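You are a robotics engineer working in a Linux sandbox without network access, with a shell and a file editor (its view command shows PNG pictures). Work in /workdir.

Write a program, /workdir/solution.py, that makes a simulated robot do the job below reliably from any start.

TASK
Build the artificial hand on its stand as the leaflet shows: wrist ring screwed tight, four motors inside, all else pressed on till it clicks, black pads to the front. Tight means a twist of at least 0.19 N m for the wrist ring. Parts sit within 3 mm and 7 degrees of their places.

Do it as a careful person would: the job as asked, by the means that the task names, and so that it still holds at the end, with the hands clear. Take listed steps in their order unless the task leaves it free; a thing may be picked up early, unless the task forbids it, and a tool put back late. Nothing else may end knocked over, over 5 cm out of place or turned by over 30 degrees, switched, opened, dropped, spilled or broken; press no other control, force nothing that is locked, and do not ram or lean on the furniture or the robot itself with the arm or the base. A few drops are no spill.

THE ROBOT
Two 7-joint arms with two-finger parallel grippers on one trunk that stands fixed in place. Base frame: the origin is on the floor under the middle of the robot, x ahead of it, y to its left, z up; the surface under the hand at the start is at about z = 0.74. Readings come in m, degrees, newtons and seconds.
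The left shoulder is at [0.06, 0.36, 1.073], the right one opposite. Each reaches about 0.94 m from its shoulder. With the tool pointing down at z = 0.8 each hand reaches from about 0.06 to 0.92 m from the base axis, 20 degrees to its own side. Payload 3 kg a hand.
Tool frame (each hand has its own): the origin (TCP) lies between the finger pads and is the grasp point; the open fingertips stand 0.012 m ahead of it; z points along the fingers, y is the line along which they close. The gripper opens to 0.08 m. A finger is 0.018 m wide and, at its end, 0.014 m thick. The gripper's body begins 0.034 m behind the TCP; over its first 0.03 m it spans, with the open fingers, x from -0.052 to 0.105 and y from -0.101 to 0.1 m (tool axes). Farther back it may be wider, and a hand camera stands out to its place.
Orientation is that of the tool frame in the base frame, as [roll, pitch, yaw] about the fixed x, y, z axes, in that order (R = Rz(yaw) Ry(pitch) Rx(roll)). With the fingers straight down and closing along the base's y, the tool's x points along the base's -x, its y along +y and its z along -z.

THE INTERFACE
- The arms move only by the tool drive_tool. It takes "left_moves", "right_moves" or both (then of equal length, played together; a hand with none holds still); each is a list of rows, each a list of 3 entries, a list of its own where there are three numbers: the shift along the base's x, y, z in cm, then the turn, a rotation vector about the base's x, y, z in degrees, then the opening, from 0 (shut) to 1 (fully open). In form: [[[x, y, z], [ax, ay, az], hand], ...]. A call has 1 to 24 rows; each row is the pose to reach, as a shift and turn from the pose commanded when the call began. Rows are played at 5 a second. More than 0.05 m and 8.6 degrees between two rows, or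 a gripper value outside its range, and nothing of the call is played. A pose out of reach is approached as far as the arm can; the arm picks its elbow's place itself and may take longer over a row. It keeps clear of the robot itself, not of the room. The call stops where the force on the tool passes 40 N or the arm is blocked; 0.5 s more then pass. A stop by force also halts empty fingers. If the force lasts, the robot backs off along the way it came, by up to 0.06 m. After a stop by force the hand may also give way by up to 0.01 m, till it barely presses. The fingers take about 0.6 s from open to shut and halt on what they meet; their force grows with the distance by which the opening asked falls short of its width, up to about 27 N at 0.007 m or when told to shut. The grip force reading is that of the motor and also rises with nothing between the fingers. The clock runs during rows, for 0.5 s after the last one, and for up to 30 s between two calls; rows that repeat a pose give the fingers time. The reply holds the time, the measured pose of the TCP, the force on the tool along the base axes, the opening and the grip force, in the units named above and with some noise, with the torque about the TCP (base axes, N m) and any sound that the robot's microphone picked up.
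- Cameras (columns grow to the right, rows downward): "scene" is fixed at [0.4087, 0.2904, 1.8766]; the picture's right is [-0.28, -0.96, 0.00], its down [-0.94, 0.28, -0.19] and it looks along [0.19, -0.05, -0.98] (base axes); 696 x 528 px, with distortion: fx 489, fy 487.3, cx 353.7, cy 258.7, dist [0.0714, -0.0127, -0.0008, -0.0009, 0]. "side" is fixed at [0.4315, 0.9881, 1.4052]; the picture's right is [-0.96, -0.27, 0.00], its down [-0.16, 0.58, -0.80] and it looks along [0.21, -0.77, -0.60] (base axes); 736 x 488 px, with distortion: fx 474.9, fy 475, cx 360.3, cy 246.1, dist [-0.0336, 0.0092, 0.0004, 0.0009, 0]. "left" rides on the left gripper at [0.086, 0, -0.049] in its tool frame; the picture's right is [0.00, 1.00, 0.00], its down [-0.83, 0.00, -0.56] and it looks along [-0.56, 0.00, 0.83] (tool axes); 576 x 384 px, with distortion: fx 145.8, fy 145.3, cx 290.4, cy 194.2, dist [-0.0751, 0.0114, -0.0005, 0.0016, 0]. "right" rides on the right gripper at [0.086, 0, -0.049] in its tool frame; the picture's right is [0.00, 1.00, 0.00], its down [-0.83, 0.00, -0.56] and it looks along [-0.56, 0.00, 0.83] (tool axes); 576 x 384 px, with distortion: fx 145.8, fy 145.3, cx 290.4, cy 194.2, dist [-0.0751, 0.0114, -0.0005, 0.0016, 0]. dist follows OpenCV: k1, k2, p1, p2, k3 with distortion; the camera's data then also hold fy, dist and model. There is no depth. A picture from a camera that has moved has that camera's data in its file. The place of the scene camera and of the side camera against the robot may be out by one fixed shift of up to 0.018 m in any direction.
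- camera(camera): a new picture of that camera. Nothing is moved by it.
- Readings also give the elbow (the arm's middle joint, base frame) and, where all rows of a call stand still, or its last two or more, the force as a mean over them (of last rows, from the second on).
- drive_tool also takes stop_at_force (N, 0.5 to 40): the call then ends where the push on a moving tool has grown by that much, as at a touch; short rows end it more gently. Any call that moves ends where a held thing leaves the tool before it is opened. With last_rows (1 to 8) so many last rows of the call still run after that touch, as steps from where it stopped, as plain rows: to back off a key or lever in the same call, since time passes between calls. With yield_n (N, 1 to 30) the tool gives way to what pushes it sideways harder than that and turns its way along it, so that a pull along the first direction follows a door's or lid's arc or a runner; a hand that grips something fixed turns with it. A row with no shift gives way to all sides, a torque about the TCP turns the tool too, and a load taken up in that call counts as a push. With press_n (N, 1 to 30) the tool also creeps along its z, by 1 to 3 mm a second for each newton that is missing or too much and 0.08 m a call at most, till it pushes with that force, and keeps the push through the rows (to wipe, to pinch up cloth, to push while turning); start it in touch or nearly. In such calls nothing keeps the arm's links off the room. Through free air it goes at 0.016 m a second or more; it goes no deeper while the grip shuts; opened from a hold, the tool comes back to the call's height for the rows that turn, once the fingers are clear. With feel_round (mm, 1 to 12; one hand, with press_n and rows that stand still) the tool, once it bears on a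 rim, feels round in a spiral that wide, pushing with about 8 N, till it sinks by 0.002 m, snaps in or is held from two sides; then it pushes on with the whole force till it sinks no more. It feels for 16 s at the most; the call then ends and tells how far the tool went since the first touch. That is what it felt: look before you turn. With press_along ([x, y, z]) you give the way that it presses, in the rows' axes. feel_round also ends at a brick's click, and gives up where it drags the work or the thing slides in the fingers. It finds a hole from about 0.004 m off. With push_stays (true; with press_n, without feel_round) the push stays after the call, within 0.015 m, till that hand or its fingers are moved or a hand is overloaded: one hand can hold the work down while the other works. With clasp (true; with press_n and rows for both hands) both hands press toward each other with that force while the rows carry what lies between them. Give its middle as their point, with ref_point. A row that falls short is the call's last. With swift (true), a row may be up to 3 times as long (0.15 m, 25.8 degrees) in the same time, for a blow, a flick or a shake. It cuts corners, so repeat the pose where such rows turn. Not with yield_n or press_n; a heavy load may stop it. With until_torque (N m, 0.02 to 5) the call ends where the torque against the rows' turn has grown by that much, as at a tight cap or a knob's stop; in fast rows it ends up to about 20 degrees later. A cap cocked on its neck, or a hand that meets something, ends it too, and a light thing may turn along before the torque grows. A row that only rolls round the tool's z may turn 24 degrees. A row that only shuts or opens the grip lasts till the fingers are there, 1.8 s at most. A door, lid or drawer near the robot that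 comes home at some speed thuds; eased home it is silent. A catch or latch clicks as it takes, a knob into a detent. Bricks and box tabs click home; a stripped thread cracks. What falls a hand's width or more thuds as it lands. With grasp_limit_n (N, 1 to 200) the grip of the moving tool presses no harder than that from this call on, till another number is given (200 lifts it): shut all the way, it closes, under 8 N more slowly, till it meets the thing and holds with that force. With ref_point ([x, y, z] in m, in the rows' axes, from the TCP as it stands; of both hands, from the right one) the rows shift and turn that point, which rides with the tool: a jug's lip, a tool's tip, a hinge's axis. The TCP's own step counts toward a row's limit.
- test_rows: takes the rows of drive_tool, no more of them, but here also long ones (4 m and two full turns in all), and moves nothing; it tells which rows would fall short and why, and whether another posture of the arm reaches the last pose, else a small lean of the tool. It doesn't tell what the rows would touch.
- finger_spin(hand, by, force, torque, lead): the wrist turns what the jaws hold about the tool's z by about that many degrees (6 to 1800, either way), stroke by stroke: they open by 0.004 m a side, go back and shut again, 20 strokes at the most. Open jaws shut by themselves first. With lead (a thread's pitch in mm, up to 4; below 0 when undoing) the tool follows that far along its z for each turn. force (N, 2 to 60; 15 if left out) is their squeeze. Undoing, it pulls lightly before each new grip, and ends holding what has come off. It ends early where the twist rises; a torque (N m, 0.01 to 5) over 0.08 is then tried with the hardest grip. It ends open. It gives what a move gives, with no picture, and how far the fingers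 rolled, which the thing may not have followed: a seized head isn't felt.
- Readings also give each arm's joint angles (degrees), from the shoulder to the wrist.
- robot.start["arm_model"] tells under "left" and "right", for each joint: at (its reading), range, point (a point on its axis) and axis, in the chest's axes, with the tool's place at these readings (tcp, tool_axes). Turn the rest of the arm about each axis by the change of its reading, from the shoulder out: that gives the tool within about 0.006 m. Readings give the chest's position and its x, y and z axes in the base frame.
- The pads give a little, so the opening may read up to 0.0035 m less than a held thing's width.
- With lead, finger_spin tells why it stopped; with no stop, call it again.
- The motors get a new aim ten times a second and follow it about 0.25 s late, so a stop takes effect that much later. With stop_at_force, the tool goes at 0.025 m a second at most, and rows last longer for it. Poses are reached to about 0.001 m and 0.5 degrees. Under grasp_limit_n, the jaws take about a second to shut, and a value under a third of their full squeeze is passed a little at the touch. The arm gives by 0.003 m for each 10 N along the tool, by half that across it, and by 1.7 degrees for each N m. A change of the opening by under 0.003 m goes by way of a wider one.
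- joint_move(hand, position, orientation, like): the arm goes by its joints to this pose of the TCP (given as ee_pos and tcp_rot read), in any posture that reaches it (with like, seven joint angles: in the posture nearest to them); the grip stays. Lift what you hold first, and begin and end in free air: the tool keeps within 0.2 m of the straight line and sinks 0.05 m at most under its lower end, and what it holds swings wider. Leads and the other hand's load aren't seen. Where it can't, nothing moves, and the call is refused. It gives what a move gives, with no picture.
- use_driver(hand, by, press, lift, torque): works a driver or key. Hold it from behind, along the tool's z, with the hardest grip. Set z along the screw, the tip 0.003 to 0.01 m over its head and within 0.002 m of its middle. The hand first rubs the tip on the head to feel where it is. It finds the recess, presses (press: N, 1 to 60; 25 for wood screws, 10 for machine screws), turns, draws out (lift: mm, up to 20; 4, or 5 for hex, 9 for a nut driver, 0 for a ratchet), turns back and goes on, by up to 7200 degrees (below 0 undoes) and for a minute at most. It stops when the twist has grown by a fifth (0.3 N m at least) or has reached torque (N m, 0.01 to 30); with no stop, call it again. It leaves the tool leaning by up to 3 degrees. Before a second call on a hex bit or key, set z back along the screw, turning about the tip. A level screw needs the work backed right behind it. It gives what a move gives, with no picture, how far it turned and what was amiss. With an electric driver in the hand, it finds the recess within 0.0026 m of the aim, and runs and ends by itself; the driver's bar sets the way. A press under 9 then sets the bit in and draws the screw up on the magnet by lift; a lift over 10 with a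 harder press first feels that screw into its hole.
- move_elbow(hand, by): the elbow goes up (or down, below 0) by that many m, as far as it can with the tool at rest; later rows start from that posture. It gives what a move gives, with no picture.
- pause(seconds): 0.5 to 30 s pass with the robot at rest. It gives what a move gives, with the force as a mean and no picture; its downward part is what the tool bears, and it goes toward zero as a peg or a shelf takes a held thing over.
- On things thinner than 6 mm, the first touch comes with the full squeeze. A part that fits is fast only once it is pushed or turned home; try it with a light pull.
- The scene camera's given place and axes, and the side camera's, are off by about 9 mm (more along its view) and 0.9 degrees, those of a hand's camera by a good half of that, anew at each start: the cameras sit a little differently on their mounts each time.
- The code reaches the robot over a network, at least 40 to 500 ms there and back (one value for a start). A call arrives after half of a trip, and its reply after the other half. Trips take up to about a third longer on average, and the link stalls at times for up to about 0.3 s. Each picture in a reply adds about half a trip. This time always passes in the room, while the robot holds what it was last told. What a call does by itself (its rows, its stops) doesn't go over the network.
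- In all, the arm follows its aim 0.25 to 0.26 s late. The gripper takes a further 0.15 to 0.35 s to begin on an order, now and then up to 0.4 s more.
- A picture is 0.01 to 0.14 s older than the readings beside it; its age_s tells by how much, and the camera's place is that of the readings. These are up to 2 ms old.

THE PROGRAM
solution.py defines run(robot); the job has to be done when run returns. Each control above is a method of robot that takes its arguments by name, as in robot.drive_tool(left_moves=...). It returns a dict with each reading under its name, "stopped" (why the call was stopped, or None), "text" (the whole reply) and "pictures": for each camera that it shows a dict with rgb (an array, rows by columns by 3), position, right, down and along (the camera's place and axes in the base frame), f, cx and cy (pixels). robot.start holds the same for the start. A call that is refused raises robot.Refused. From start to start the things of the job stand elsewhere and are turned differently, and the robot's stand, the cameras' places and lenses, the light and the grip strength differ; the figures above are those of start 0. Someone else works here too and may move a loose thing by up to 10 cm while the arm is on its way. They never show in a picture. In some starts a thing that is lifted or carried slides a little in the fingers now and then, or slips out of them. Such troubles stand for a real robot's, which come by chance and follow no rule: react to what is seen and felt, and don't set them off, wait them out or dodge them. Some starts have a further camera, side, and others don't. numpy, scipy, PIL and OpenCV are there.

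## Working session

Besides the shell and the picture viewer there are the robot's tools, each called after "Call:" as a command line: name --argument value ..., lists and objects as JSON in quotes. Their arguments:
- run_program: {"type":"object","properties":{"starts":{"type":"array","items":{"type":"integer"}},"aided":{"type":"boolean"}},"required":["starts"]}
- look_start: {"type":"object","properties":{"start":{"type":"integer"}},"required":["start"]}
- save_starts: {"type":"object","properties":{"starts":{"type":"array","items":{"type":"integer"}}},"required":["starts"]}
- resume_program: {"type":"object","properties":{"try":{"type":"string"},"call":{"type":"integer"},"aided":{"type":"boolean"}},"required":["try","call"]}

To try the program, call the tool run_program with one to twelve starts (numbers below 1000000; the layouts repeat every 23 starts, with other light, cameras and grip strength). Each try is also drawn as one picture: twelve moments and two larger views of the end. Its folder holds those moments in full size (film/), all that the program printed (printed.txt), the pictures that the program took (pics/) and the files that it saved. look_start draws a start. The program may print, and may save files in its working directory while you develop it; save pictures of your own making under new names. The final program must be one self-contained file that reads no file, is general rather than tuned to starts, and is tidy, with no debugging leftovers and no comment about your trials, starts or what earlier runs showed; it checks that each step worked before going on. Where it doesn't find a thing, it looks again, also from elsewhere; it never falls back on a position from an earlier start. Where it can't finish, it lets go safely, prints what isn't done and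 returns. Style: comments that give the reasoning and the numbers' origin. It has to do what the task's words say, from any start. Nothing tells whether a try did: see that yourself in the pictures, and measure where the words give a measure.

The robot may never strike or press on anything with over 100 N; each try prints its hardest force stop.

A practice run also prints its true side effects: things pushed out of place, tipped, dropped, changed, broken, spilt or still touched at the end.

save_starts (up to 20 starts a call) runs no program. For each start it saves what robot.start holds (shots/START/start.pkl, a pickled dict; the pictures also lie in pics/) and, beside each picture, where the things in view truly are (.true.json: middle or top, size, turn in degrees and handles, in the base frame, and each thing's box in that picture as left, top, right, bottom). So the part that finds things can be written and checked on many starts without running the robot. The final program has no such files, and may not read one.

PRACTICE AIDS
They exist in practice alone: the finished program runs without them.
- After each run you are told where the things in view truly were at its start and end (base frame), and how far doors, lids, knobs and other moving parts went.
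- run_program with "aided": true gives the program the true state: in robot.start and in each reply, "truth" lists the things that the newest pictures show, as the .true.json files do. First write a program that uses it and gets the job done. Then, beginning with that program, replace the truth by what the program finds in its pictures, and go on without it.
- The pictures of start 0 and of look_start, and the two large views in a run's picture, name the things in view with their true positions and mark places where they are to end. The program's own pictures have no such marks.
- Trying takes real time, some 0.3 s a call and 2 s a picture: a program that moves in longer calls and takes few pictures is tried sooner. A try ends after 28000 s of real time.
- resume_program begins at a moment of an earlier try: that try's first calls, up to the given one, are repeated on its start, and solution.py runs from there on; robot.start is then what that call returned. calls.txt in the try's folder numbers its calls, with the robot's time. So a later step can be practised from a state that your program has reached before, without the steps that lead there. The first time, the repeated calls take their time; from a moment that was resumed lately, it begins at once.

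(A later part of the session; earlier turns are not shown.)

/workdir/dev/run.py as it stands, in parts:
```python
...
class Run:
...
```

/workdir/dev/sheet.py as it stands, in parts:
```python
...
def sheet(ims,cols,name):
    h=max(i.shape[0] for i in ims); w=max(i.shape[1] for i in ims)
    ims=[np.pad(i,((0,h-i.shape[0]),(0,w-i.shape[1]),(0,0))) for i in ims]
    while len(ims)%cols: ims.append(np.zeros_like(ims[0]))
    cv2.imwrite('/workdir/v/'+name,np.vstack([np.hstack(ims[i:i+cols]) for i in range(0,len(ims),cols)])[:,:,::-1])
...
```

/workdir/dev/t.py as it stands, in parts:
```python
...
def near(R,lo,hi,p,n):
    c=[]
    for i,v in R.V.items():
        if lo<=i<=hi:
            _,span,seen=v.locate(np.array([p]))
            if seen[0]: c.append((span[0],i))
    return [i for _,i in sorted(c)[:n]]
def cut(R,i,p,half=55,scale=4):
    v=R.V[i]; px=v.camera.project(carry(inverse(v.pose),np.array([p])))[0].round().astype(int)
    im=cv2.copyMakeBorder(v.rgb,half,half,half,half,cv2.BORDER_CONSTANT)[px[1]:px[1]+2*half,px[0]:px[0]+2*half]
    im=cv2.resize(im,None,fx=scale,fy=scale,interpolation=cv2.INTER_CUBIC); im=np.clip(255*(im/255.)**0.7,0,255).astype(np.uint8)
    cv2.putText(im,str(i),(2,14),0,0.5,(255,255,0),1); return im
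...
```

```bash
cd /workdir/src; sed -n 291,555p 70_job.py
```

```text
    def set_down(self):
        move = self.move
        arm = move.arm
        self.planner.shunned.append(move.goal[:3, 3])
        self.travel(arm, move.put, 0.025)
        self.regard_held()
        self.check(arm.go(raised(move.put, 0.012)))
        arm.go(raised(move.put, -6 * MM), 0.003, stop_at_force=TOUCH - 1)
        self.check()
        arm.go(raised(arm.pose, max(arm.push - 1, 0) * 0.3 * MM))  # the arm gives 0.3 mm for each newton
        self.let_go(max(move.thing.shape.radius, 0.03))
        self.planner.shunned.pop()
        move.thing.cleared = move.cost < NO_WAY_ON
        if lay_flat(move.thing.kind, move.goal)[1] > 1 or any(move.skew):  # it may have dropped anyhow
            self.lose(move.thing)

    def lower_onto(self, step):
        """Brings the part over its place and down till it touches. Returns the tool's pose once it is home."""
        move = self.move
        arm, planned = move.arm, move.goal @ inverse(move.gripped)
        self.aim = arm, planned
        self.travel(arm, move.put, step.depth + 0.011)
        self.regard_held()
        if (distance(move.put, planned) > 3 * MM or angle_between(move.put, planned) > 4) and not self.has_room(move):
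            raise Trouble(f'the {step.kind.name} has shifted too far in the fingers')
        home = move.put
        for height in (step.depth + 0.004, -1 * MM):  # the second leg starts with the arm's error taken out
            arm.go(raised(home, height), 0.004, stop_at_force=TOUCH)
            self.check()
        return home

    def press(self, force, **options):
        self.move.arm.stay(4, press_n=force, press_along=STRAIGHT_DOWN, **options)
        self.check()

    def back_off(self, step, home):
        arm = self.move.arm
        self.check(arm.go(raised(arm.pose, home[2, 3] + step.depth + 0.008 - arm.pose[2, 3]), 0.008))

    def press_on(self, step):
        """Puts the part in the hand into its place; all but the motors click in there, at about 8 N."""
        def clicked():
            return latches and 'snap' in self.link.sounds[heard:]

        arm, latches, heard = self.move.arm, step.kind.latches, len(self.link.sounds)
        for _ in range(2):
            home = self.lower_onto(step)
            if not clicked() and arm.pose[2, 3] > home[2, 3] + 4 * MM:
                self.press(5, feel_round=4)
            seated = arm.pose[2, 3] < home[2, 3] + 5 * MM and np.linalg.norm((arm.pose - home)[:2, 3]) < 6 * MM
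            for force in (10, 16, 22) if latches else (4,):
                if seated and not clicked():
                    self.press(force)
            if clicked() or seated and not latches and abs(arm.pose[2, 3] - home[2, 3]) < 4 * MM:
                self.let_go(0.03)
                if clicked() and self.link.sounds[-1] == 'pop':
                    raise Trouble(f'the {step.kind.name} has come loose again')
                return
            self.back_off(step, home)
        raise Trouble(f'the {step.kind.name} did not go home')

    def screw_on(self, step):
        """Sets the ring on the thread, which begins 15 mm above its place, and spins it tight."""
        move = self.move
        arm = move.arm
        home, stop = self.lower_onto(step), None
        for options in ({}, {'feel_round': 3}):
            if arm.pose[2, 3] > home[2, 3] + 10 * MM:
                self.press(4, **options)
        if arm.pose[2, 3] < home[2, 3] + 17 * MM:
            stop = self.spin(1, 0.3)  # a good margin over the 0.19 N m that is asked for
            if 'twist' in stop and self.ring_gap() < 2.5 * MM:
                move.put_opening = 0.07
                return self.let_go(0.05)
            self.spin(-1, 0.6)  # it is cocked, or beside the thread: off with it
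            arm.set_fingers(0)
        self.back_off(step, home)
        if stop == '':  # it looks the same both ways up, but upside down it turns on and on
            self.put_aside(move.goal)
            move.thing.pose = move.thing.pose @ shift(*2 * RING.middle) @ about('x', 180)
        raise Trouble('the wrist ring did not screw home')

    def spin(self, way, torque):
        """Turns the ring along its thread of 2 mm pitch. Returns why it stopped."""
        for _ in range(3):  # a call makes three turns, and the thread takes three or four
            stop = self.link.call('finger_spin', hand=self.move.arm.side, by=way * 1500, lead=way * 2, torque=torque, force=15)['stopped']
            if stop:
                return stop
        return ''

    def ring_gap(self):
        """How far above its place a picture shows the ring."""
        move = self.move
        item, = self.scene.evidence([self.cameras[move.arm].shoot()])
        poses = np.array([raised(move.goal, height * MM) for height in range(0, 16, 3)])
        return (refit(item, move.thing.kind, poses, [], spread=(0.3, 0.3, 2, 0.3, 0.3, 0))[0] - move.goal)[2, 3]

    def put_aside(self, place):
        """After trouble: sets the part in the hand down on a free spot."""
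        move = self.move
        picks = np.full((len(self.arms), 1, len(move.thing.kind.grips.costs)), np.inf)
        picks[self.arms.index(move.arm), 0, move.grip] = 0
        move.thing.pose = move.arm.pose @ move.held
        other = self.planner.staging(move.thing, place, self.scene.things, picks=(picks, np.zeros(picks.shape[1:])))
        if other is None:
            raise Trouble(f'there is no place to set the {move.thing.kind.name} down')
        move.goal, move.put_opening, move.cost = other.goal, other.put_opening, other.cost
        self.set_down()


class Job(Builder):
    def __init__(self, robot):
        super().__init__(robot)
        self.steps, self.done = leaflet_steps(range(4)), 0
        self.origin = None  # the palm's frame on the stand
        self.shoves = 0  # made in this step

    def run(self):
        stand = self.take_stock()
        self.origin = stand.pose @ PALM_ON_STAND
        # Far fingers first: the hand leans towards its shoulder, over the places that are still free.
        shoulder = min((arm.shoulder for arm in self.arms), key=lambda point: np.linalg.norm(point - stand.middle))
        self.steps = leaflet_steps(range(4)[::-1 if (stand.middle - shoulder) @ stand.pose[:3, 0] > 0 else 1])
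        for step in self.steps:
            self.carry_out(step)
            self.done += 1

    def carry_out(self, step):
        """Works at a step till it is done. After trouble it clears the hand, looks again and plans anew."""
        place, troubles, searches = self.origin @ step.place, 0, 0
        self.planner.failures, self.scene.suspected, self.shoves = [], [], 0
        for _ in range(60):
            self.aim = None
            try:
                if self.move:
                    self.put_aside(place)
                self.find_lost()
                if not self.candidates(step) and searches < 2:
                    searches += 1
                    self.find_missing()
                    if not self.candidates(step):  # it may have dropped onto its place; the look before the grip will tell
                        self.scene.things.append(Thing(step.kind, raised(place, 2 * MM)))
                move, final = self.next_move(step, place)
                if isinstance(move, Shove):
                    self.shoves += 1
                    self.shove(move)
                elif self.pick(move):
                    if final:
                        (self.screw_on if step.kind.name == 'wrist ring' else self.press_on)(step)
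                        move.thing.built = True
                        return
                    self.set_down()
            except Trouble as trouble:
                print(f'{step.kind.name}: {trouble}')
                self.planner.failures += [self.aim] * bool(self.aim)
                troubles += 1
                if troubles == 12:
                    break
        raise Trouble(f'the {step.kind.name} could not be fitted')

    def candidates(self, step):
        return [thing for thing in self.scene.loose if thing.kind is step.kind]

    def outlook(self, thing):
        """A part's place, and the things that will stand about when its turn comes; of like parts, the last one's."""
        if thing.kind is self.steps[self.done].kind:
            return self.origin @ self.steps[self.done].place, self.scene.others(thing)
        last = max(k for k, step in enumerate(self.steps) if step.kind is thing.kind)
        coming = [Thing(step.kind, self.origin @ step.place) for step in self.steps[self.done:last]]
        return self.origin @ self.steps[last].place, coming + [other for other in self.scene.things if other not in self.scene.loose]

    def in_the_way(self, thing):
        """Whether a part must be moved now: the spinning fingers would hit it, or the built hand will shut it in."""
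        if self.done == 0:
            points = carry(inverse(self.origin) @ thing.pose, thing.kind.skin[0])
            if ((np.linalg.norm(points[:, :2], axis=1) < 0.062) & (points[:, 2] > -0.03)).any():
                return True
        if not thing.cleared:
            picks = self.planner.picks(thing, Room(self.scene.floor, self.outlook(thing)[1]))[0]
            thing.cleared = (picks.min(1) + thing.kind.grips.costs).min() < 5
        return not thing.cleared

    def next_move(self, step, place):
        """The move to make next, and whether it ends in the step's place."""
        for thing in sorted(self.scene.loose, key=lambda thing: -thing.top):
            if thing.kind is not step.kind and self.in_the_way(thing):
                move = self.staging(thing) or self.unblocking([thing]) or self.skewed_staging(thing) or self.shoving(thing)
                if move:
                    return move, False
                thing.cleared = True
        things = self.candidates(step)
        things = [thing for thing in things if overlap(thing, Thing(step.kind, place))] or things  # one may sit there loosely
        if not things:
            raise Trouble('none is to be found')
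        direct = cheapest(self.planner.direct(thing, place) for thing in things)
        if direct:  # one that has failed twice before is tried from another spot
            tries = sum(arm is direct.arm and distance(tool, direct.pick) < 0.03 for arm, tool in self.planner.failures)
            move = tries > 1 and cheapest(map(self.staging, things), NO_WAY_ON)
            return (move, False) if move else (direct, True)
        move = (cheapest(map(self.staging, things), NO_WAY_ON) or self.unblocking(things, place)
                or cheapest(map(self.skewed_staging, things), NO_WAY_ON) or cheapest(map(self.shoving, things)))
        if move is None:
            for thing in things:  # it may have been seen wrongly
                self.lose(thing)
            raise Trouble('no way to grip it was found')
        return move, False

    def shoving(self, thing):
        return self.planner.roll(thing) or self.planner.shove(thing, self.outlook(thing)[0]) if self.shoves < 8 else None

    def staging(self, thing, avoided=()):
        return self.planner.staging(thing, *self.outlook(thing), avoided)

    def skewed_staging(self, thing, avoided=()):
        return self.planner.skewed_staging(thing, *self.outlook(thing), avoided)

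    def unblocking(self, things, place=None):
        """A move of a neighbour that keeps the hand from some like parts, or from their place."""
        def freedom(*gone):
            """Of the two, fetching and fitting, how many are possible once some neighbours are gone."""
            fetched = any(np.isfinite(self.planner.picks(thing, self.planner.room(thing, *gone))[0].min()) for thing in things)
            fitted = place is None or np.isfinite(self.planner.fits(things[0].kind, place, self.planner.room(*things, *gone))[0].min())
            return int(fetched) + int(fitted)

        def gap(other):
            return min(np.linalg.norm((other.middle - point)[:2]) for point in points)

        points = [thing.middle for thing in things] + ([] if place is None else [place[:3, 3]])
        near = [other for other in self.scene.loose if other not in things and gap(other) < NEIGHBOURHOOD]
        if freedom(*near) > freedom():
            for other in sorted(near, key=lambda other: (-freedom(other), gap(other))):
                move = self.staging(other, points) or self.skewed_staging(other, points)
                if move:
                    return move
        return None

    def finish(self):
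        """Puts down whatever is still in the hand, and takes both hands away."""
        try:
            if self.move:
                self.put_aside(self.origin)
        except Trouble as trouble:
            print(f'Letting go where the part is: {trouble}')
        try:
            if self.move:
                arm = self.move.arm
                arm.go(raised(arm.pose, TABLE + 0.015 - arm.pose[2, 3]), 0.005, stop_at_force=TOUCH)
                self.let_go(0.05)
            for arm in list(self.out):
                self.park(arm)
        except Trouble as trouble:
            print(f'The hands could not be taken away: {trouble}')


def run(robot):
    job = Job(robot)
    try:
        job.run()
    except Exception as trouble:  # whatever it was, the hands must still let go and clear the table
        print(f'Giving up: {trouble!r}')
    job.finish()
    left = [step.kind.name for step in job.steps[job.done:]]
    print('Not done: ' + ', '.join(left) if left else 'Every part is fitted.')
    if 'pop' in job.link.sounds:
        print('A part was heard to come loose after it had clicked in.')
```

```bash
cd /workdir/dev; cat run.py; cat t.py; cat det2.py; cat build.py; cat dropper.py; cat tr.sh; ls /workdir/runs | tail -20
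```

```text
"loading a full run"
from data import *
def states(path):
    out=[]
    with open(path+'/states.pkl','rb') as f:
        while True:
            try: out.append(pickle.load(f))
            except (EOFError,pickle.UnpicklingError): return out
class Run:
    def __init__(s,tag):
        s.path=sorted(glob.glob(f'/workdir/runs/{tag}*'))[0]; s.L=L=log(s.path); s.S=states(s.path)
        R=Replay(L); s.link=link=Link(R); s.arms={h:Arm(link,h) for h in('left','right')}; s.cams={h:Camera(a) for h,a in s.arms.items()}; s.V={}
        for i,(n,k,r) in enumerate(L):
            if 'left_ee_pos' in r: link.readings=r
            if n=='camera' and k['camera'] in s.cams: R.i=i; s.V[i]=s.cams[k['camera']].shoot()
        if s.S:
            for c,e,col in zip(s.cams.values(),s.S[0]['err'],s.S[0]['col']): c.error=e; c.table_colour=col
    def scene(s,n):
        c=[x for x in s.S if x['n']<=n][-1]; sc=Scene(); sc.things=[Thing(Kind('leaflet',Shape([('any',c['leaf'][0])]),rests=np.eye(4)[None]),c['leaf'][1])]
        for name,P,b in c['things']: t=Thing(KINDS[name],P); t.built=b; sc.things.append(t)
        sc.beyond,sc.top,sc.floor=s.S[0]['maps']; return sc
    def tool(s,i,h):
        r=s.L[i][2]; return frame(Rotation.from_euler('xyz', r[h+'_tcp_rot'], degrees=True).as_matrix(), r[h+'_ee_pos'])
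    def crop(s,i,scale=4,box=(236,170,346,300)):
        im=s.V[i].rgb[box[1]:box[3],box[0]:box[2]]; im=cv2.resize(im,None,fx=scale,fy=scale,interpolation=cv2.INTER_CUBIC); im=np.clip(255*(im/255.)**0.7,0,255).astype(np.uint8)
        cv2.putText(im,str(i),(2,14),0,0.5,(255,255,0),1); return im
from run import *
def near(R,lo,hi,p,n):
    c=[]
    for i,v in R.V.items():
        if lo<=i<=hi:
            _,span,seen=v.locate(np.array([p]))
            if seen[0]: c.append((span[0],i))
    return [i for _,i in sorted(c)[:n]]
def cut(R,i,p,half=55,scale=4):
    v=R.V[i]; px=v.camera.project(carry(inverse(v.pose),np.array([p])))[0].round().astype(int)
    im=cv2.copyMakeBorder(v.rgb,half,half,half,half,cv2.BORDER_CONSTANT)[px[1]:px[1]+2*half,px[0]:px[0]+2*half]
    im=cv2.resize(im,None,fx=scale,fy=scale,interpolation=cv2.INTER_CUBIC); im=np.clip(255*(im/255.)**0.7,0,255).astype(np.uint8)
    cv2.putText(im,str(i),(2,14),0,0.5,(255,255,0),1); return im
if __name__=='__main__':
    ims=[]
    for tag,lo,hi,p in (('033_start53',136,170,[0.829,0.255,0.778]),('033_start51',148,182,[0.726,0.117,0.773]),('033_start51',224,250,[0.757,0.089,0.773])):
        R=Run(tag); ims+=[cut(R,i,p,70,3) for i in near(R,lo,hi,p,4)]
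    sheet(ims,4,'a.png')
"replays the first survey of logged runs through the current finder"
from det import *
def first(tag):
    path=sorted(glob.glob(f'/workdir/runs/{tag}*'))[0]; L=log(path)
    R=Replay(L); link=Link(R); arms={h:Arm(link,h) for h in('left','right')}; cams={h:Camera(a) for h,a in arms.items()}; V=[]; truth=[]
    for i,(n,k,r) in enumerate(L):
        if 'left_ee_pos' in r: link.readings=r
        if n=='camera' and k['camera'] in cams:
            R.i=i; V.append(cams[k['camera']].shoot())
            for t in r.get('truth') or []:
                if not any(u['name']==t['name'] and np.linalg.norm(np.array(u['centre'])-t['centre'])<0.003 for u in truth): truth.append(t)
            if len(V)==27: break
    return cams,V,truth
if __name__=='__main__':
  for tag in sys.argv[1:]:
    t0=time.time(); cams,V,truth=first(tag); sc=Scene(); cs=list(cams.values())
    sc.take_stock(cs,V[:23]); m=sc.drop_moved(V[:23]); stand,=sc.of_kind('stand'); close=V[23:]; stand.views+=close; sc.face_stand(stand); sc.calibrate(cs); m+=sc.drop_moved(close); sc.search(close); T=sc.things[1:]
    print(tag,round(time.time()-t0),'s doubt',[t.kind.name for t in T if t.doubtful],'moved',[t.kind.name for t in m],errors(T,[t for t in truth if TN.get(t['name'],t['name']) in KINDS]),flush=True)
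import glob,sys
parts=sorted(glob.glob('/workdir/src/[0-9]*.py'))
src='\n\n'.join(open(p).read() for p in parts)
open('/workdir/dev/sol.py','w').write(src)
if len(sys.argv)>1:
    if sys.argv[1]!='final': src+='\n\n'+open('/workdir/dev/rec.py').read()+'\n\n'+(open(sys.argv[1]).read() if sys.argv[1]!='rec' else '')+'\nrun=recorded(run)\n'
    open('/workdir/solution.py','w').write(src)
# dev only: lets go of parts in mid-carry, to exercise the recovery
_D={'rng':None,'row':None,'seen':{}}
_P={'palm':0.85,'knuckle bar':0.6,'wrist ring':0.4,'battery':0.5,'thumb link':0.5,'thumb tip':0.5,'motor':0.25,'finger link':0.25,'fingertip':0.25}
_follow=Worker.follow
def _dropping(s,arm,goal,opening,settle=0,drop=0):
    if _D['rng'] is None: _D['rng']=np.random.default_rng(int(s.link.robot.start['pictures']['left']['rgb'].sum()))
    m=s.move; rng=_D['rng']
    if m and id(m.thing) not in _D['seen'] and (m.thing.kind.name,s.done) not in _D['seen']:
        _D['seen'][m.thing.kind.name,s.done]=1
        if rng.random()<_P[m.thing.kind.name]:
            poses=np.concatenate(s.planner.airspace().route(arm,goal,opening,carry(m.held,m.thing.shape.wire(5*MM))))
            i=int(rng.integers(0,len(poses)+1)); poses=np.concatenate([poses]+[poses[-1:]]*6)[:i+6]
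            if len(poses)>22: arm.play(poses[:-22]); poses=poses[-22:]; i=16
            rows=arm.rows(poses)
            for r in rows[max(i-1,0):i+3]: r[2]=min((m.width+0.014)/WIDEST,1)
            s.link.call('drive_tool',**{arm.side+'_moves':rows}); arm.stay()
            tr('DROP',m.thing.kind.name,'at',poses[i][:3,3].round(3),[(t['centre'],t['yaw'],t['tilt']) for t in sorted(_S['truth'],key=lambda t:np.linalg.norm(t['centre']-poses[i][:3,3])) if _TN.get(t['name'],t['name'])==m.thing.kind.name and t['centre'][2]<0.8][:1])
            return s.check()
    _follow(s,arm,goal,opening,settle,drop)
Worker.follow=_dropping
#!/bin/bash
sed -e 's/ose now lies on the row.s line, as far along as the tool got/TOUCH/; s/the left tool went since the first touch/went/; s/the right tool went since the first touch/went/; s/; the commanded pose is now the measured one//; s/stop_at_force/sf/; s/ None//g; s/ \[\]//g; s/      \. drive//; s/est-true/E/g; s/  */ /g' /workdir/runs/$1*/trace.txt | cut -c1-200
030_start58
030_start60
030_start61
031_start62
031_start65
031_start66
031_start67
031_start68
031_start72
032_start25
032_start42
032_start43
032_start44
032_start45
032_start47
033_start48
033_start49
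033_start50
033_start51
033_start53
```

```bash
cd /workdir/dev; python build.py final; cp /workdir/solution.py /workdir/solution_v5_final.py; cat recorder.py 2>/dev/null | head -120; cat data.py | head -60
```

```text
import sys,glob,pickle; sys.path.insert(0,'/workdir/dev')
import numpy as np, cv2
from sheet import sheet
def log(path):
    out=[]
    with open(path if path.endswith('.pkl') else path+'/log.pkl','rb') as f:
        while True:
            try:
                out.append(pickle.load(f))
                for p in (out[-1][2].get('pictures') or {}).values():
                    if p['rgb'].ndim<3: p['rgb']=cv2.imdecode(p['rgb'],1)
            except (EOFError,pickle.UnpicklingError): return out
import sol, time
from sol import *
np.set_printoptions(precision=4,suppress=True,linewidth=200)
RUNS={int(p.split('start')[-1]):p for p in sorted(glob.glob('/workdir/runs/01[789]_start*'))}
class Replay:
    class Refused(Exception): pass
    def __init__(s,L): s.L=L; s.start=L[0][2]; s.i=1
    def camera(s,camera): return s.L[s.i][2]
def survey(st):
    L=log(RUNS[st]); R=Replay(L); link=Link(R); arms={s:Arm(link,s) for s in('left','right')}; cams={s:Camera(a) for s,a in arms.items()}; V=[]; truth=None
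    for i,(n,k,r) in enumerate(L):
        if 'left_ee_pos' in r: link.readings=r
        if n=='camera' and k['camera'] in cams: R.i=i; V.append(cams[k['camera']].shoot())
        if n=='camera' and k['camera']=='scene': truth=r['truth']
    return link,arms,cams,V,truth
def vec(M): return np.round(np.r_[M[:3,3]*1e3,np.degrees(rotation_vector(M[:3,:3]))],2)
SH={'finger motor':MOTOR,'wrist ring':RING,'hand palm':PALM,'knuckle bar':BAR,'finger link':LINK,'fingertip':TIP,'thumb link':THUMB_LINK}
def calibrated(st):
    link,arms,cams,V,truth=survey(st); c=pickle.load(open('/workdir/dev/cal.pkl','rb'))[st]
    for cam,e in zip(cams.values(),c['err']): cam.error=e
    return link,arms,cams,V,truth,c
def scatter(sets,xr,yr,size=480,tag=''):
    im=np.full((size,size,3),255,np.uint8)
    for x in np.linspace(*xr,8)[1:-1]: u=int((x-xr[0])/(xr[1]-xr[0])*size); im[:,u]=225; cv2.putText(im,'%.2f'%x,(u-14,size-4),0,0.35,(0,0,0),1)
    for y in np.linspace(*yr,8)[1:-1]: v=int((yr[1]-y)/(yr[1]-yr[0])*size); im[v]=225; cv2.putText(im,'%.2f'%y,(2,v),0,0.35,(0,0,0),1)
    for x,y,c in sets:
        u=((x-xr[0])/(xr[1]-xr[0])*size).astype(int); v=((yr[1]-y)/(yr[1]-yr[0])*size).astype(int); ok=(u>=0)&(v>=0)&(u<size)&(v<size); im[v[ok],u[ok]]=c
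    cv2.putText(im,tag,(50,14),0,0.5,(0,0,0),1); return im
def overlay(view,items,centre=None,size=200,radius=None,dots=True):
    "items: (shape,pose)"
    sh,P=items[0] if items else (None,None); c=carry(P,sh.middle[None])[0] if centre is None else np.array(centre); r=radius or sh.radius*1.25
    eye=view.pose[:3,3]; z=unit(c-eye); x=unit(np.cross(z,[0,0,1.]) if abs(z[2])<0.995 else -view.pose[:3,0]); y=np.cross(z,x); g=np.linspace(-r,r,size)
    X=c+g[None,:,None]*x+g[:,None,None]*y; uv=view.camera.project(carry(inverse(view.pose),X)).astype(np.float32)
    im=cv2.remap(view.rgb,uv[...,0],uv[...,1],cv2.INTER_CUBIC); im=np.clip(255*(im/255.)**0.7,0,255).astype(np.uint8)
    for sh,P in items if dots else ():
        pts=carry(P,sh.outline(carry(inverse(P),eye[None])[0],r/22)[0]); d=pts-eye; q=eye+d*(np.linalg.norm(c-eye)/(d@z))[:,None]-c
        for u,v in zip((q@x/r+1)*(size-1)/2,(q@y/r+1)*(size-1)/2): cv2.circle(im,(int(u*8),int(v*8)),5,(0,255,0),-1,cv2.LINE_AA,3)
    return im
```

```bash
cd /workdir/dev; export OMP_NUM_THREADS=1; cat > t1.py <<'E'
from t import *
CASES=(('033_start53',136,170,[0.829,0.255,0.778],'palm'),('033_start51',148,182,[0.726,0.117,0.773],'palm'),('033_start51',224,250,[0.757,0.089,0.773],'palm'),
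 ('033_start49',231,266,[0.762,0.134,0.877],'motor'),('033_start49',386,420,[0.758,0.142,0.882],'motor'),('033_start50',227,245,[0.770,0.090,0.877],'motor'),('031_start66',310,331,None,'finger link'))
if __name__=='__main__':
    ims=[]
    for tag,lo,hi,p,k in CASES:
        R=Run(tag)
        if p is None:
            print([(t['name'],t['centre'],t['tilt']) for i in R.V if lo<=i<=hi for t in R.L[i][2].get('truth') or [] if t['name']==k and t['centre'][2]<0.8][:12]); continue
        n=near(R,lo,hi,p,4); print(tag,[i for i in R.V if lo<=i<=hi],n)
        ims+=[cut(R,i,p,70 if k=='palm' else 35,3 if k=='palm' else 6) for i in n]
    sheet(ims,4,'a.png')
E
python t1.py; cat rec.py
```

```text
033_start53 [141, 143, 145, 147, 150, 153, 155, 158, 160, 164, 166, 168, 170] [155, 143, 153, 141]
033_start51 [150, 152, 154, 156, 159, 161, 163, 165, 170, 172, 174, 180, 182] [165, 150, 152, 170]
033_start51 [226, 228, 230, 232, 234, 239, 241, 243, 245, 250] [239, 226, 234, 228]
033_start49 [234, 236, 238, 240, 243, 245, 247, 249, 254, 256, 258, 264, 266] [256, 234, 240, 236]
033_start49 [388, 390, 392, 394, 397, 399, 401, 403, 408, 410, 412, 418, 420] [410, 412, 390]
033_start50 [229, 231, 233, 235, 238, 240, 245] [238, 229]
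[('finger link', [0.851, 0.37, 0.765], 0), ('finger link', [0.706, 0.576, 0.765], 0), ('finger link', [0.762, 0.2, 0.762], 90), ('finger link', [0.851, 0.31, 0.765], 0), ('finger link', [0.851, 0.37, 0.765], 0), ('finger link', [0.706, 0.576, 0.765], 0), ('finger link', [0.762, 0.2, 0.762], 90), ('finger link', [0.851, 0.31, 0.765], 0), ('finger link', [0.851, 0.37, 0.765], 0), ('finger link', [0.706, 0.576, 0.765], 0), ('finger link', [0.762, 0.2, 0.762], 90), ('finger link', [0.851, 0.31, 0.765], 0)]
import pickle, time as _time, traceback as _tb
_T=open('trace.txt','w'); _S={'n':0,'r':None,'truth':[]}
def tr(*a):
    print('%4d %6.1f'%(_S['n'],(_S['r'] or {}).get('time',0)),*a,file=_T,flush=True)
def _slim(r):
    r=dict(r)
    if r.get('pictures'): r['pictures']={k:{**p,'rgb':cv2.imencode('.png',p['rgb'])[1]} for k,p in r['pictures'].items()}
    return r
class Recorder:
    def __init__(s,robot):
        s.r=robot; s.start=robot.start; s.Refused=robot.Refused; s.f=open('log.pkl','wb')
        pickle.dump(('start',{},robot.start),s.f)
    def __getattr__(s,name):
        def call(**k):
            r=getattr(s.r,name)(**k); _S['n']+=1; pickle.dump((name,k,_slim(r)),s.f); s.f.flush()
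            if 'left_ee_pos' in r: _S['r']=r
            if r.get('truth'): _S['truth']=r['truth']
            opts={a:b for a,b in k.items() if 'moves' not in a and a!='press_along'}
            opts={a:b for a,b in opts.items() if a not in('like','position','orientation')}
            if name!='camera' and (opts or r.get('stopped') or r.get('heard') or any('reach' in x for x in r)):
                h=k.get('hand') or ('left' if 'left_moves' in k else 'right')
                tr('      .',name[:5],opts,'pos',(np.array(r[h+'_ee_pos'])*1e3).round(1),'F',r[h+'_ft_force'],r.get(h+'_mean force',''),'w %.1f'%(r[h+'_width']*1e3),str(r.get('stopped'))[-60:],r.get('heard',''),[(x,r[x]) for x in r if 'reach' in x or 'went' in x or 'rolled' in x])
            return r
        return call
_TN={'finger motor':'motor','hand palm':'palm','thumb end':'thumb tip'}
def _true(kind,pose):
    c=[t for t in _S['truth'] if _TN.get(t['name'],t['name'])==kind.name]
    if not c: return ''
    m=carry(pose,kind.shape.middle[None])[0]; t=min(c,key=lambda t:np.linalg.norm(m-t['centre']))
    return 'est-true %s yaw %.1f tilt %.1f/%s'%(((m-t['centre'])*1e3).round(1),wrap(np.degrees(np.arctan2(pose[1,0],pose[0,0]))-t['yaw']),np.degrees(np.arccos(pose[2,2].clip(-1,1))),t['tilt'])
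def _vec(M): return np.round(np.r_[M[:3,3]*1e3,np.degrees(rotation_vector(M[:3,:3]))],1)
def _desc(m):
    f=lambda T:'%.0f/%.0f'%(lean_and_heading(T)[1],np.degrees(np.linalg.norm(lean_and_heading(T)[0])))
    if isinstance(m,Shove): return f"SHOVE {m.arm.side[0]} {m.thing.kind.name} {m.thing.middle.round(3)} z{np.degrees(np.arccos(m.thing.pose[2,2].clip(-1,1))):.0f} tool {f(m.start)} {m.start[:3,3].round(3)} -> {m.end[:3,3].round(3)} o{m.opening*1e3:.0f} out {(m.out*1e3).round()} c{m.cost:.1f}"
    return f"{m.arm.side[0]} {m.thing.kind.name} {m.thing.middle.round(3)} z{np.degrees(np.arccos(m.thing.pose[2,2].clip(-1,1))):.0f} pick {f(m.pick)} o{(m.pick_opening-m.width)*1e3:.0f} put {f(m.put)} o{(m.put_opening-m.width)*1e3:.0f} tcp{(inverse(m.held)[:3,3]*1e3).round()} w{m.width*1e3:.0f} c{m.cost:.1f}{' SKEW'+str(m.skew) if any(m.skew) else ''} -> {m.goal[:3,3].round(3)}"
def _wrap(cls,name,after=None,before=None):
    f=getattr(cls,name)
    def g(s,*a,**k):
        b=before(s,*a) if before else None
        try: r=f(s,*a,**k)
        except Trouble as t: tr('   !!',name,t); raise
        if after:
            try: after(s,r,b,*a)
            except Exception: tr(_tb.format_exc())
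        return r
    setattr(cls,name,g)
def _state(s,tag):
    sc=s.scene; pickle.dump(dict(tag=tag,n=_S['n'],err=[c.error for c in s.cameras.values()],col=[c.table_colour for c in s.cameras.values()],things=[(t.kind.name,t.pose,t.built) for t in sc.things[1:]],leaf=(sc.things[0].shape.pieces[0]/MM,sc.things[0].pose),**({'maps':(sc.beyond,sc.top,sc.floor)} if tag=='stock' else {})),_ST); _ST.flush()
_ST=open('states.pkl','wb')
np.set_printoptions(suppress=True,linewidth=250)
_wrap(Job,'next_move',lambda s,r,b,*a:(tr('MOVE' if r[1] else 'STAGE',_desc(r[0])),_state(s,'move')))
_wrap(Worker,'take_stock',lambda s,r,b:(tr('stock',_vec(r.pose),'missing',[k.name for k in s.scene.missing()]),_state(s,'stock')))
_wrap(Builder,'confirm',lambda s,r,b,t,v:tr('   confirm moved',_vec(inverse(b)@t.pose),_true(t.kind,t.pose)),lambda s,t,v:t.pose)
_wrap(Builder,'pick',lambda s,r,b,m:tr('   picked w %.1f'%(m.arm.width*1e3)))
_wrap(Builder,'regard_held',lambda s,r,b:tr('   held moved',_vec(inverse(b)@s.move.held),_true(s.move.thing.kind,s.move.arm.pose@s.move.held),'| plan',_true(s.move.thing.kind,s.move.arm.pose@b)),lambda s:s.move.held)
_wrap(Builder,'lower_onto',lambda s,r,b,st:tr('   touch - home',((s.move.arm.pose-r)[:3,3]*1e3).round(1),'home',(r[:3,3]*1e3).round(1)))
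_wrap(Builder,'let_go',lambda s,r,b,*a:tr('   let go',_true(b.thing.kind,b.goal)),lambda s,*a:s.move)
_wrap(Scene,'drop_moved',lambda s,r,b,*a:r and tr('   moved:',[(t.kind.name,t.middle.round(3)) for t in r]))
_wrap(Scene,'search',lambda s,r,b,*a:tr('   search found',[(t.kind.name,t.middle.round(3).tolist(),'?'*int(t.doubtful)) for t in s.things if t not in b][:4],'missing',[k.name for k in s.missing()]),lambda s,*a:list(s.things))
for _n in('press_on','screw_on','set_down','put_aside','shove'): _wrap(Builder,_n)
_wrap(Builder,'ring_gap',lambda s,r,b:tr('   ring gap %.1f'%(r*1e3)))
_wrap(Worker,'park',lambda s,r,b,a:tr('   parked',a.side,b,np.degrees(a.joints).round()),lambda s,a:np.degrees(a.joints).round())
_wrap(Worker,'travel')
import resource
def recorded(f):
    def g(robot):
        t=_time.time(); c=_time.process_time()
        try: f(Recorder(robot))
        except Exception: print(_tb.format_exc())
        print('real s',round(_time.time()-t),'cpu',round(_time.process_time()-c),'robot s',_S['r']['time'],'calls',_S['n'],'MB',resource.getrusage(resource.RUSAGE_SELF).ru_maxrss//1024)
    return g
```

View /workdir/v/a.png

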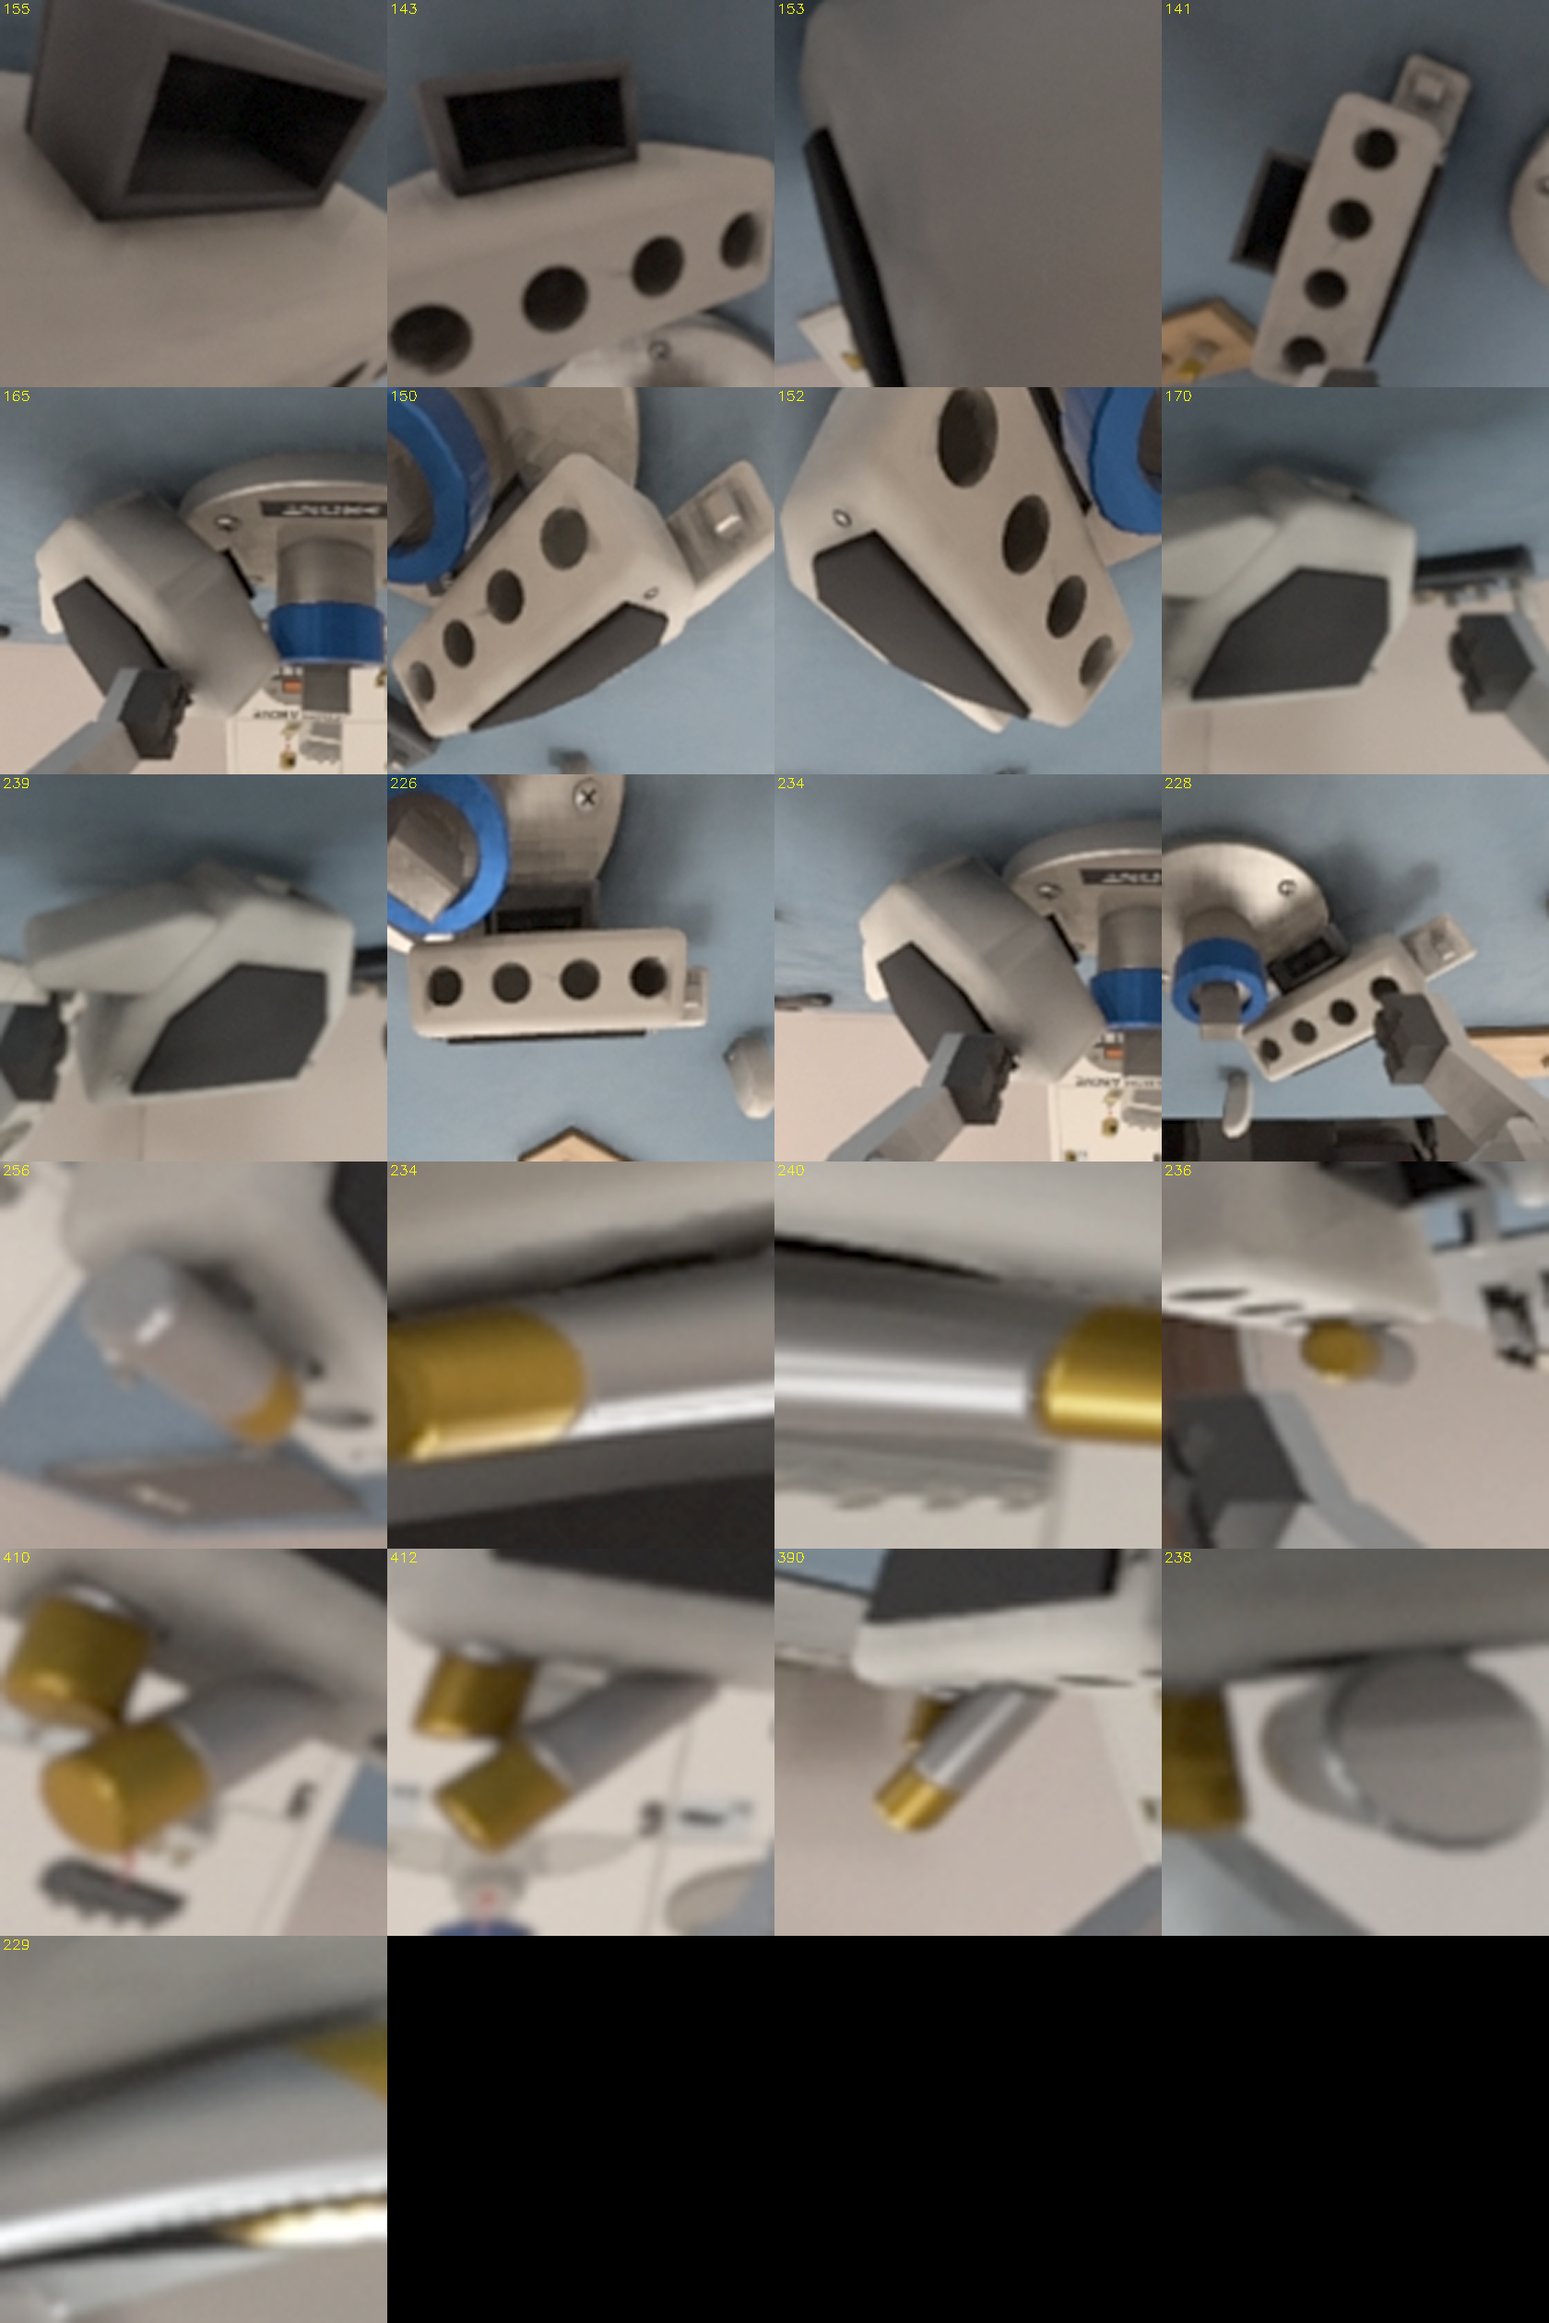

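```bash
cd /workdir/runs; for d in 02[0-9]_* 03[0-2]_*; do if [ -f $d/trace.txt ] && ! grep -q DROP $d/trace.txt; then n=$(grep -c "slipped out" $d/printed.txt); echo -n "$d:$n "; fi; done; echo; for d in 02[0-9]_* 03[0-2]_*; do if [ -f $d/trace.txt ] && ! grep -q DROP $d/trace.txt; then grep -B0 -A3 "slipped out" $d/trace.txt | grep -E "slipped|search found" | cut -c1-150 | sed "s/^/$d /" | awk '!s[$2]++' ; fi; done | head -70
```

```text
020_start2:0 021_start2:0 022_start2:0 023_start27:0 023_start28:0 023_start33:0 026_start26:0 026_start29:0 026_start32:0 026_start36:1 026_start38:0 026_start40:1 026_start41:1 026_start46:1 027_start24:1 027_start26:1 027_start30:0 027_start38:1 027_start40:1 027_start46:0 029_start0:0 030_start52:1 030_start54:0 030_start57:0 030_start58:0 030_start60:0 030_start61:0 031_start62:0 031_start65:0 031_start66:2 031_start67:0 031_start68:0 031_start72:1 032_start25:0 032_start42:0 032_start43:0 032_start44:0 032_start45:0 032_start47:0 
026_start36  269  727.0    !! set_down the finger link slipped out
026_start36  277  746.3    search found [('finger link', [0.765, 0.279, 0.749], '?')] missing []
026_start36  284  770.7    search found [('finger link', [0.765, 0.279, 0.749], '?')] missing []
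026_start40   92  212.5    !! pick the palm slipped out
026_start40  100  226.8    search found [('palm', [0.906, 0.19, 0.767], '')] missing []
026_start41  226  607.1    !! lower_onto the thumb tip slipped out
026_start41  235  627.2    search found [('thumb tip', [0.783, -0.217, 0.751], '')] missing []
026_start46  319  831.4    !! lower_onto the finger link slipped out
026_start46  328  854.7    search found [('finger link', [0.636, 0.457, 0.758], '?')] missing []
026_start46  335  876.4    search found [('finger link', [0.635, 0.457, 0.759], '?')] missing []
027_start24  309  679.4    !! travel the finger link slipped out
027_start24  318  698.7    search found [('finger link', [0.673, 0.272, 0.75], '')] missing []
027_start26  133  358.7    !! travel the palm slipped out
027_start26  142  376.7    search found [('palm', [0.871, 0.247, 0.767], '')] missing []
027_start38  106  320.7    !! travel the palm slipped out
027_start38  114  336.4    search found [] missing ['palm']
027_start38  124  364.7    search found [] missing ['palm']
027_start40  147  409.1    !! travel the motor slipped out
027_start40  155  425.5    search found [('motor', [0.78, 0.336, 0.746], '')] missing []
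030_start52  474 1004.9    !! travel the fingertip slipped out
031_start66  225  498.8    !! travel the battery slipped out
031_start66  236  523.4    search found [('battery', [0.746, 0.064, 0.763], '')] missing []
031_start66  309  661.2    !! travel the finger link slipped out
031_start66  322  689.2    search found [('finger link', [0.764, 0.2, 0.761], '?')] missing []
031_start72  400  854.9    !! travel the finger link slipped out
031_start72  408  870.9    search found [('finger link', [0.816, 0.348, 0.75], '')] missing []
```

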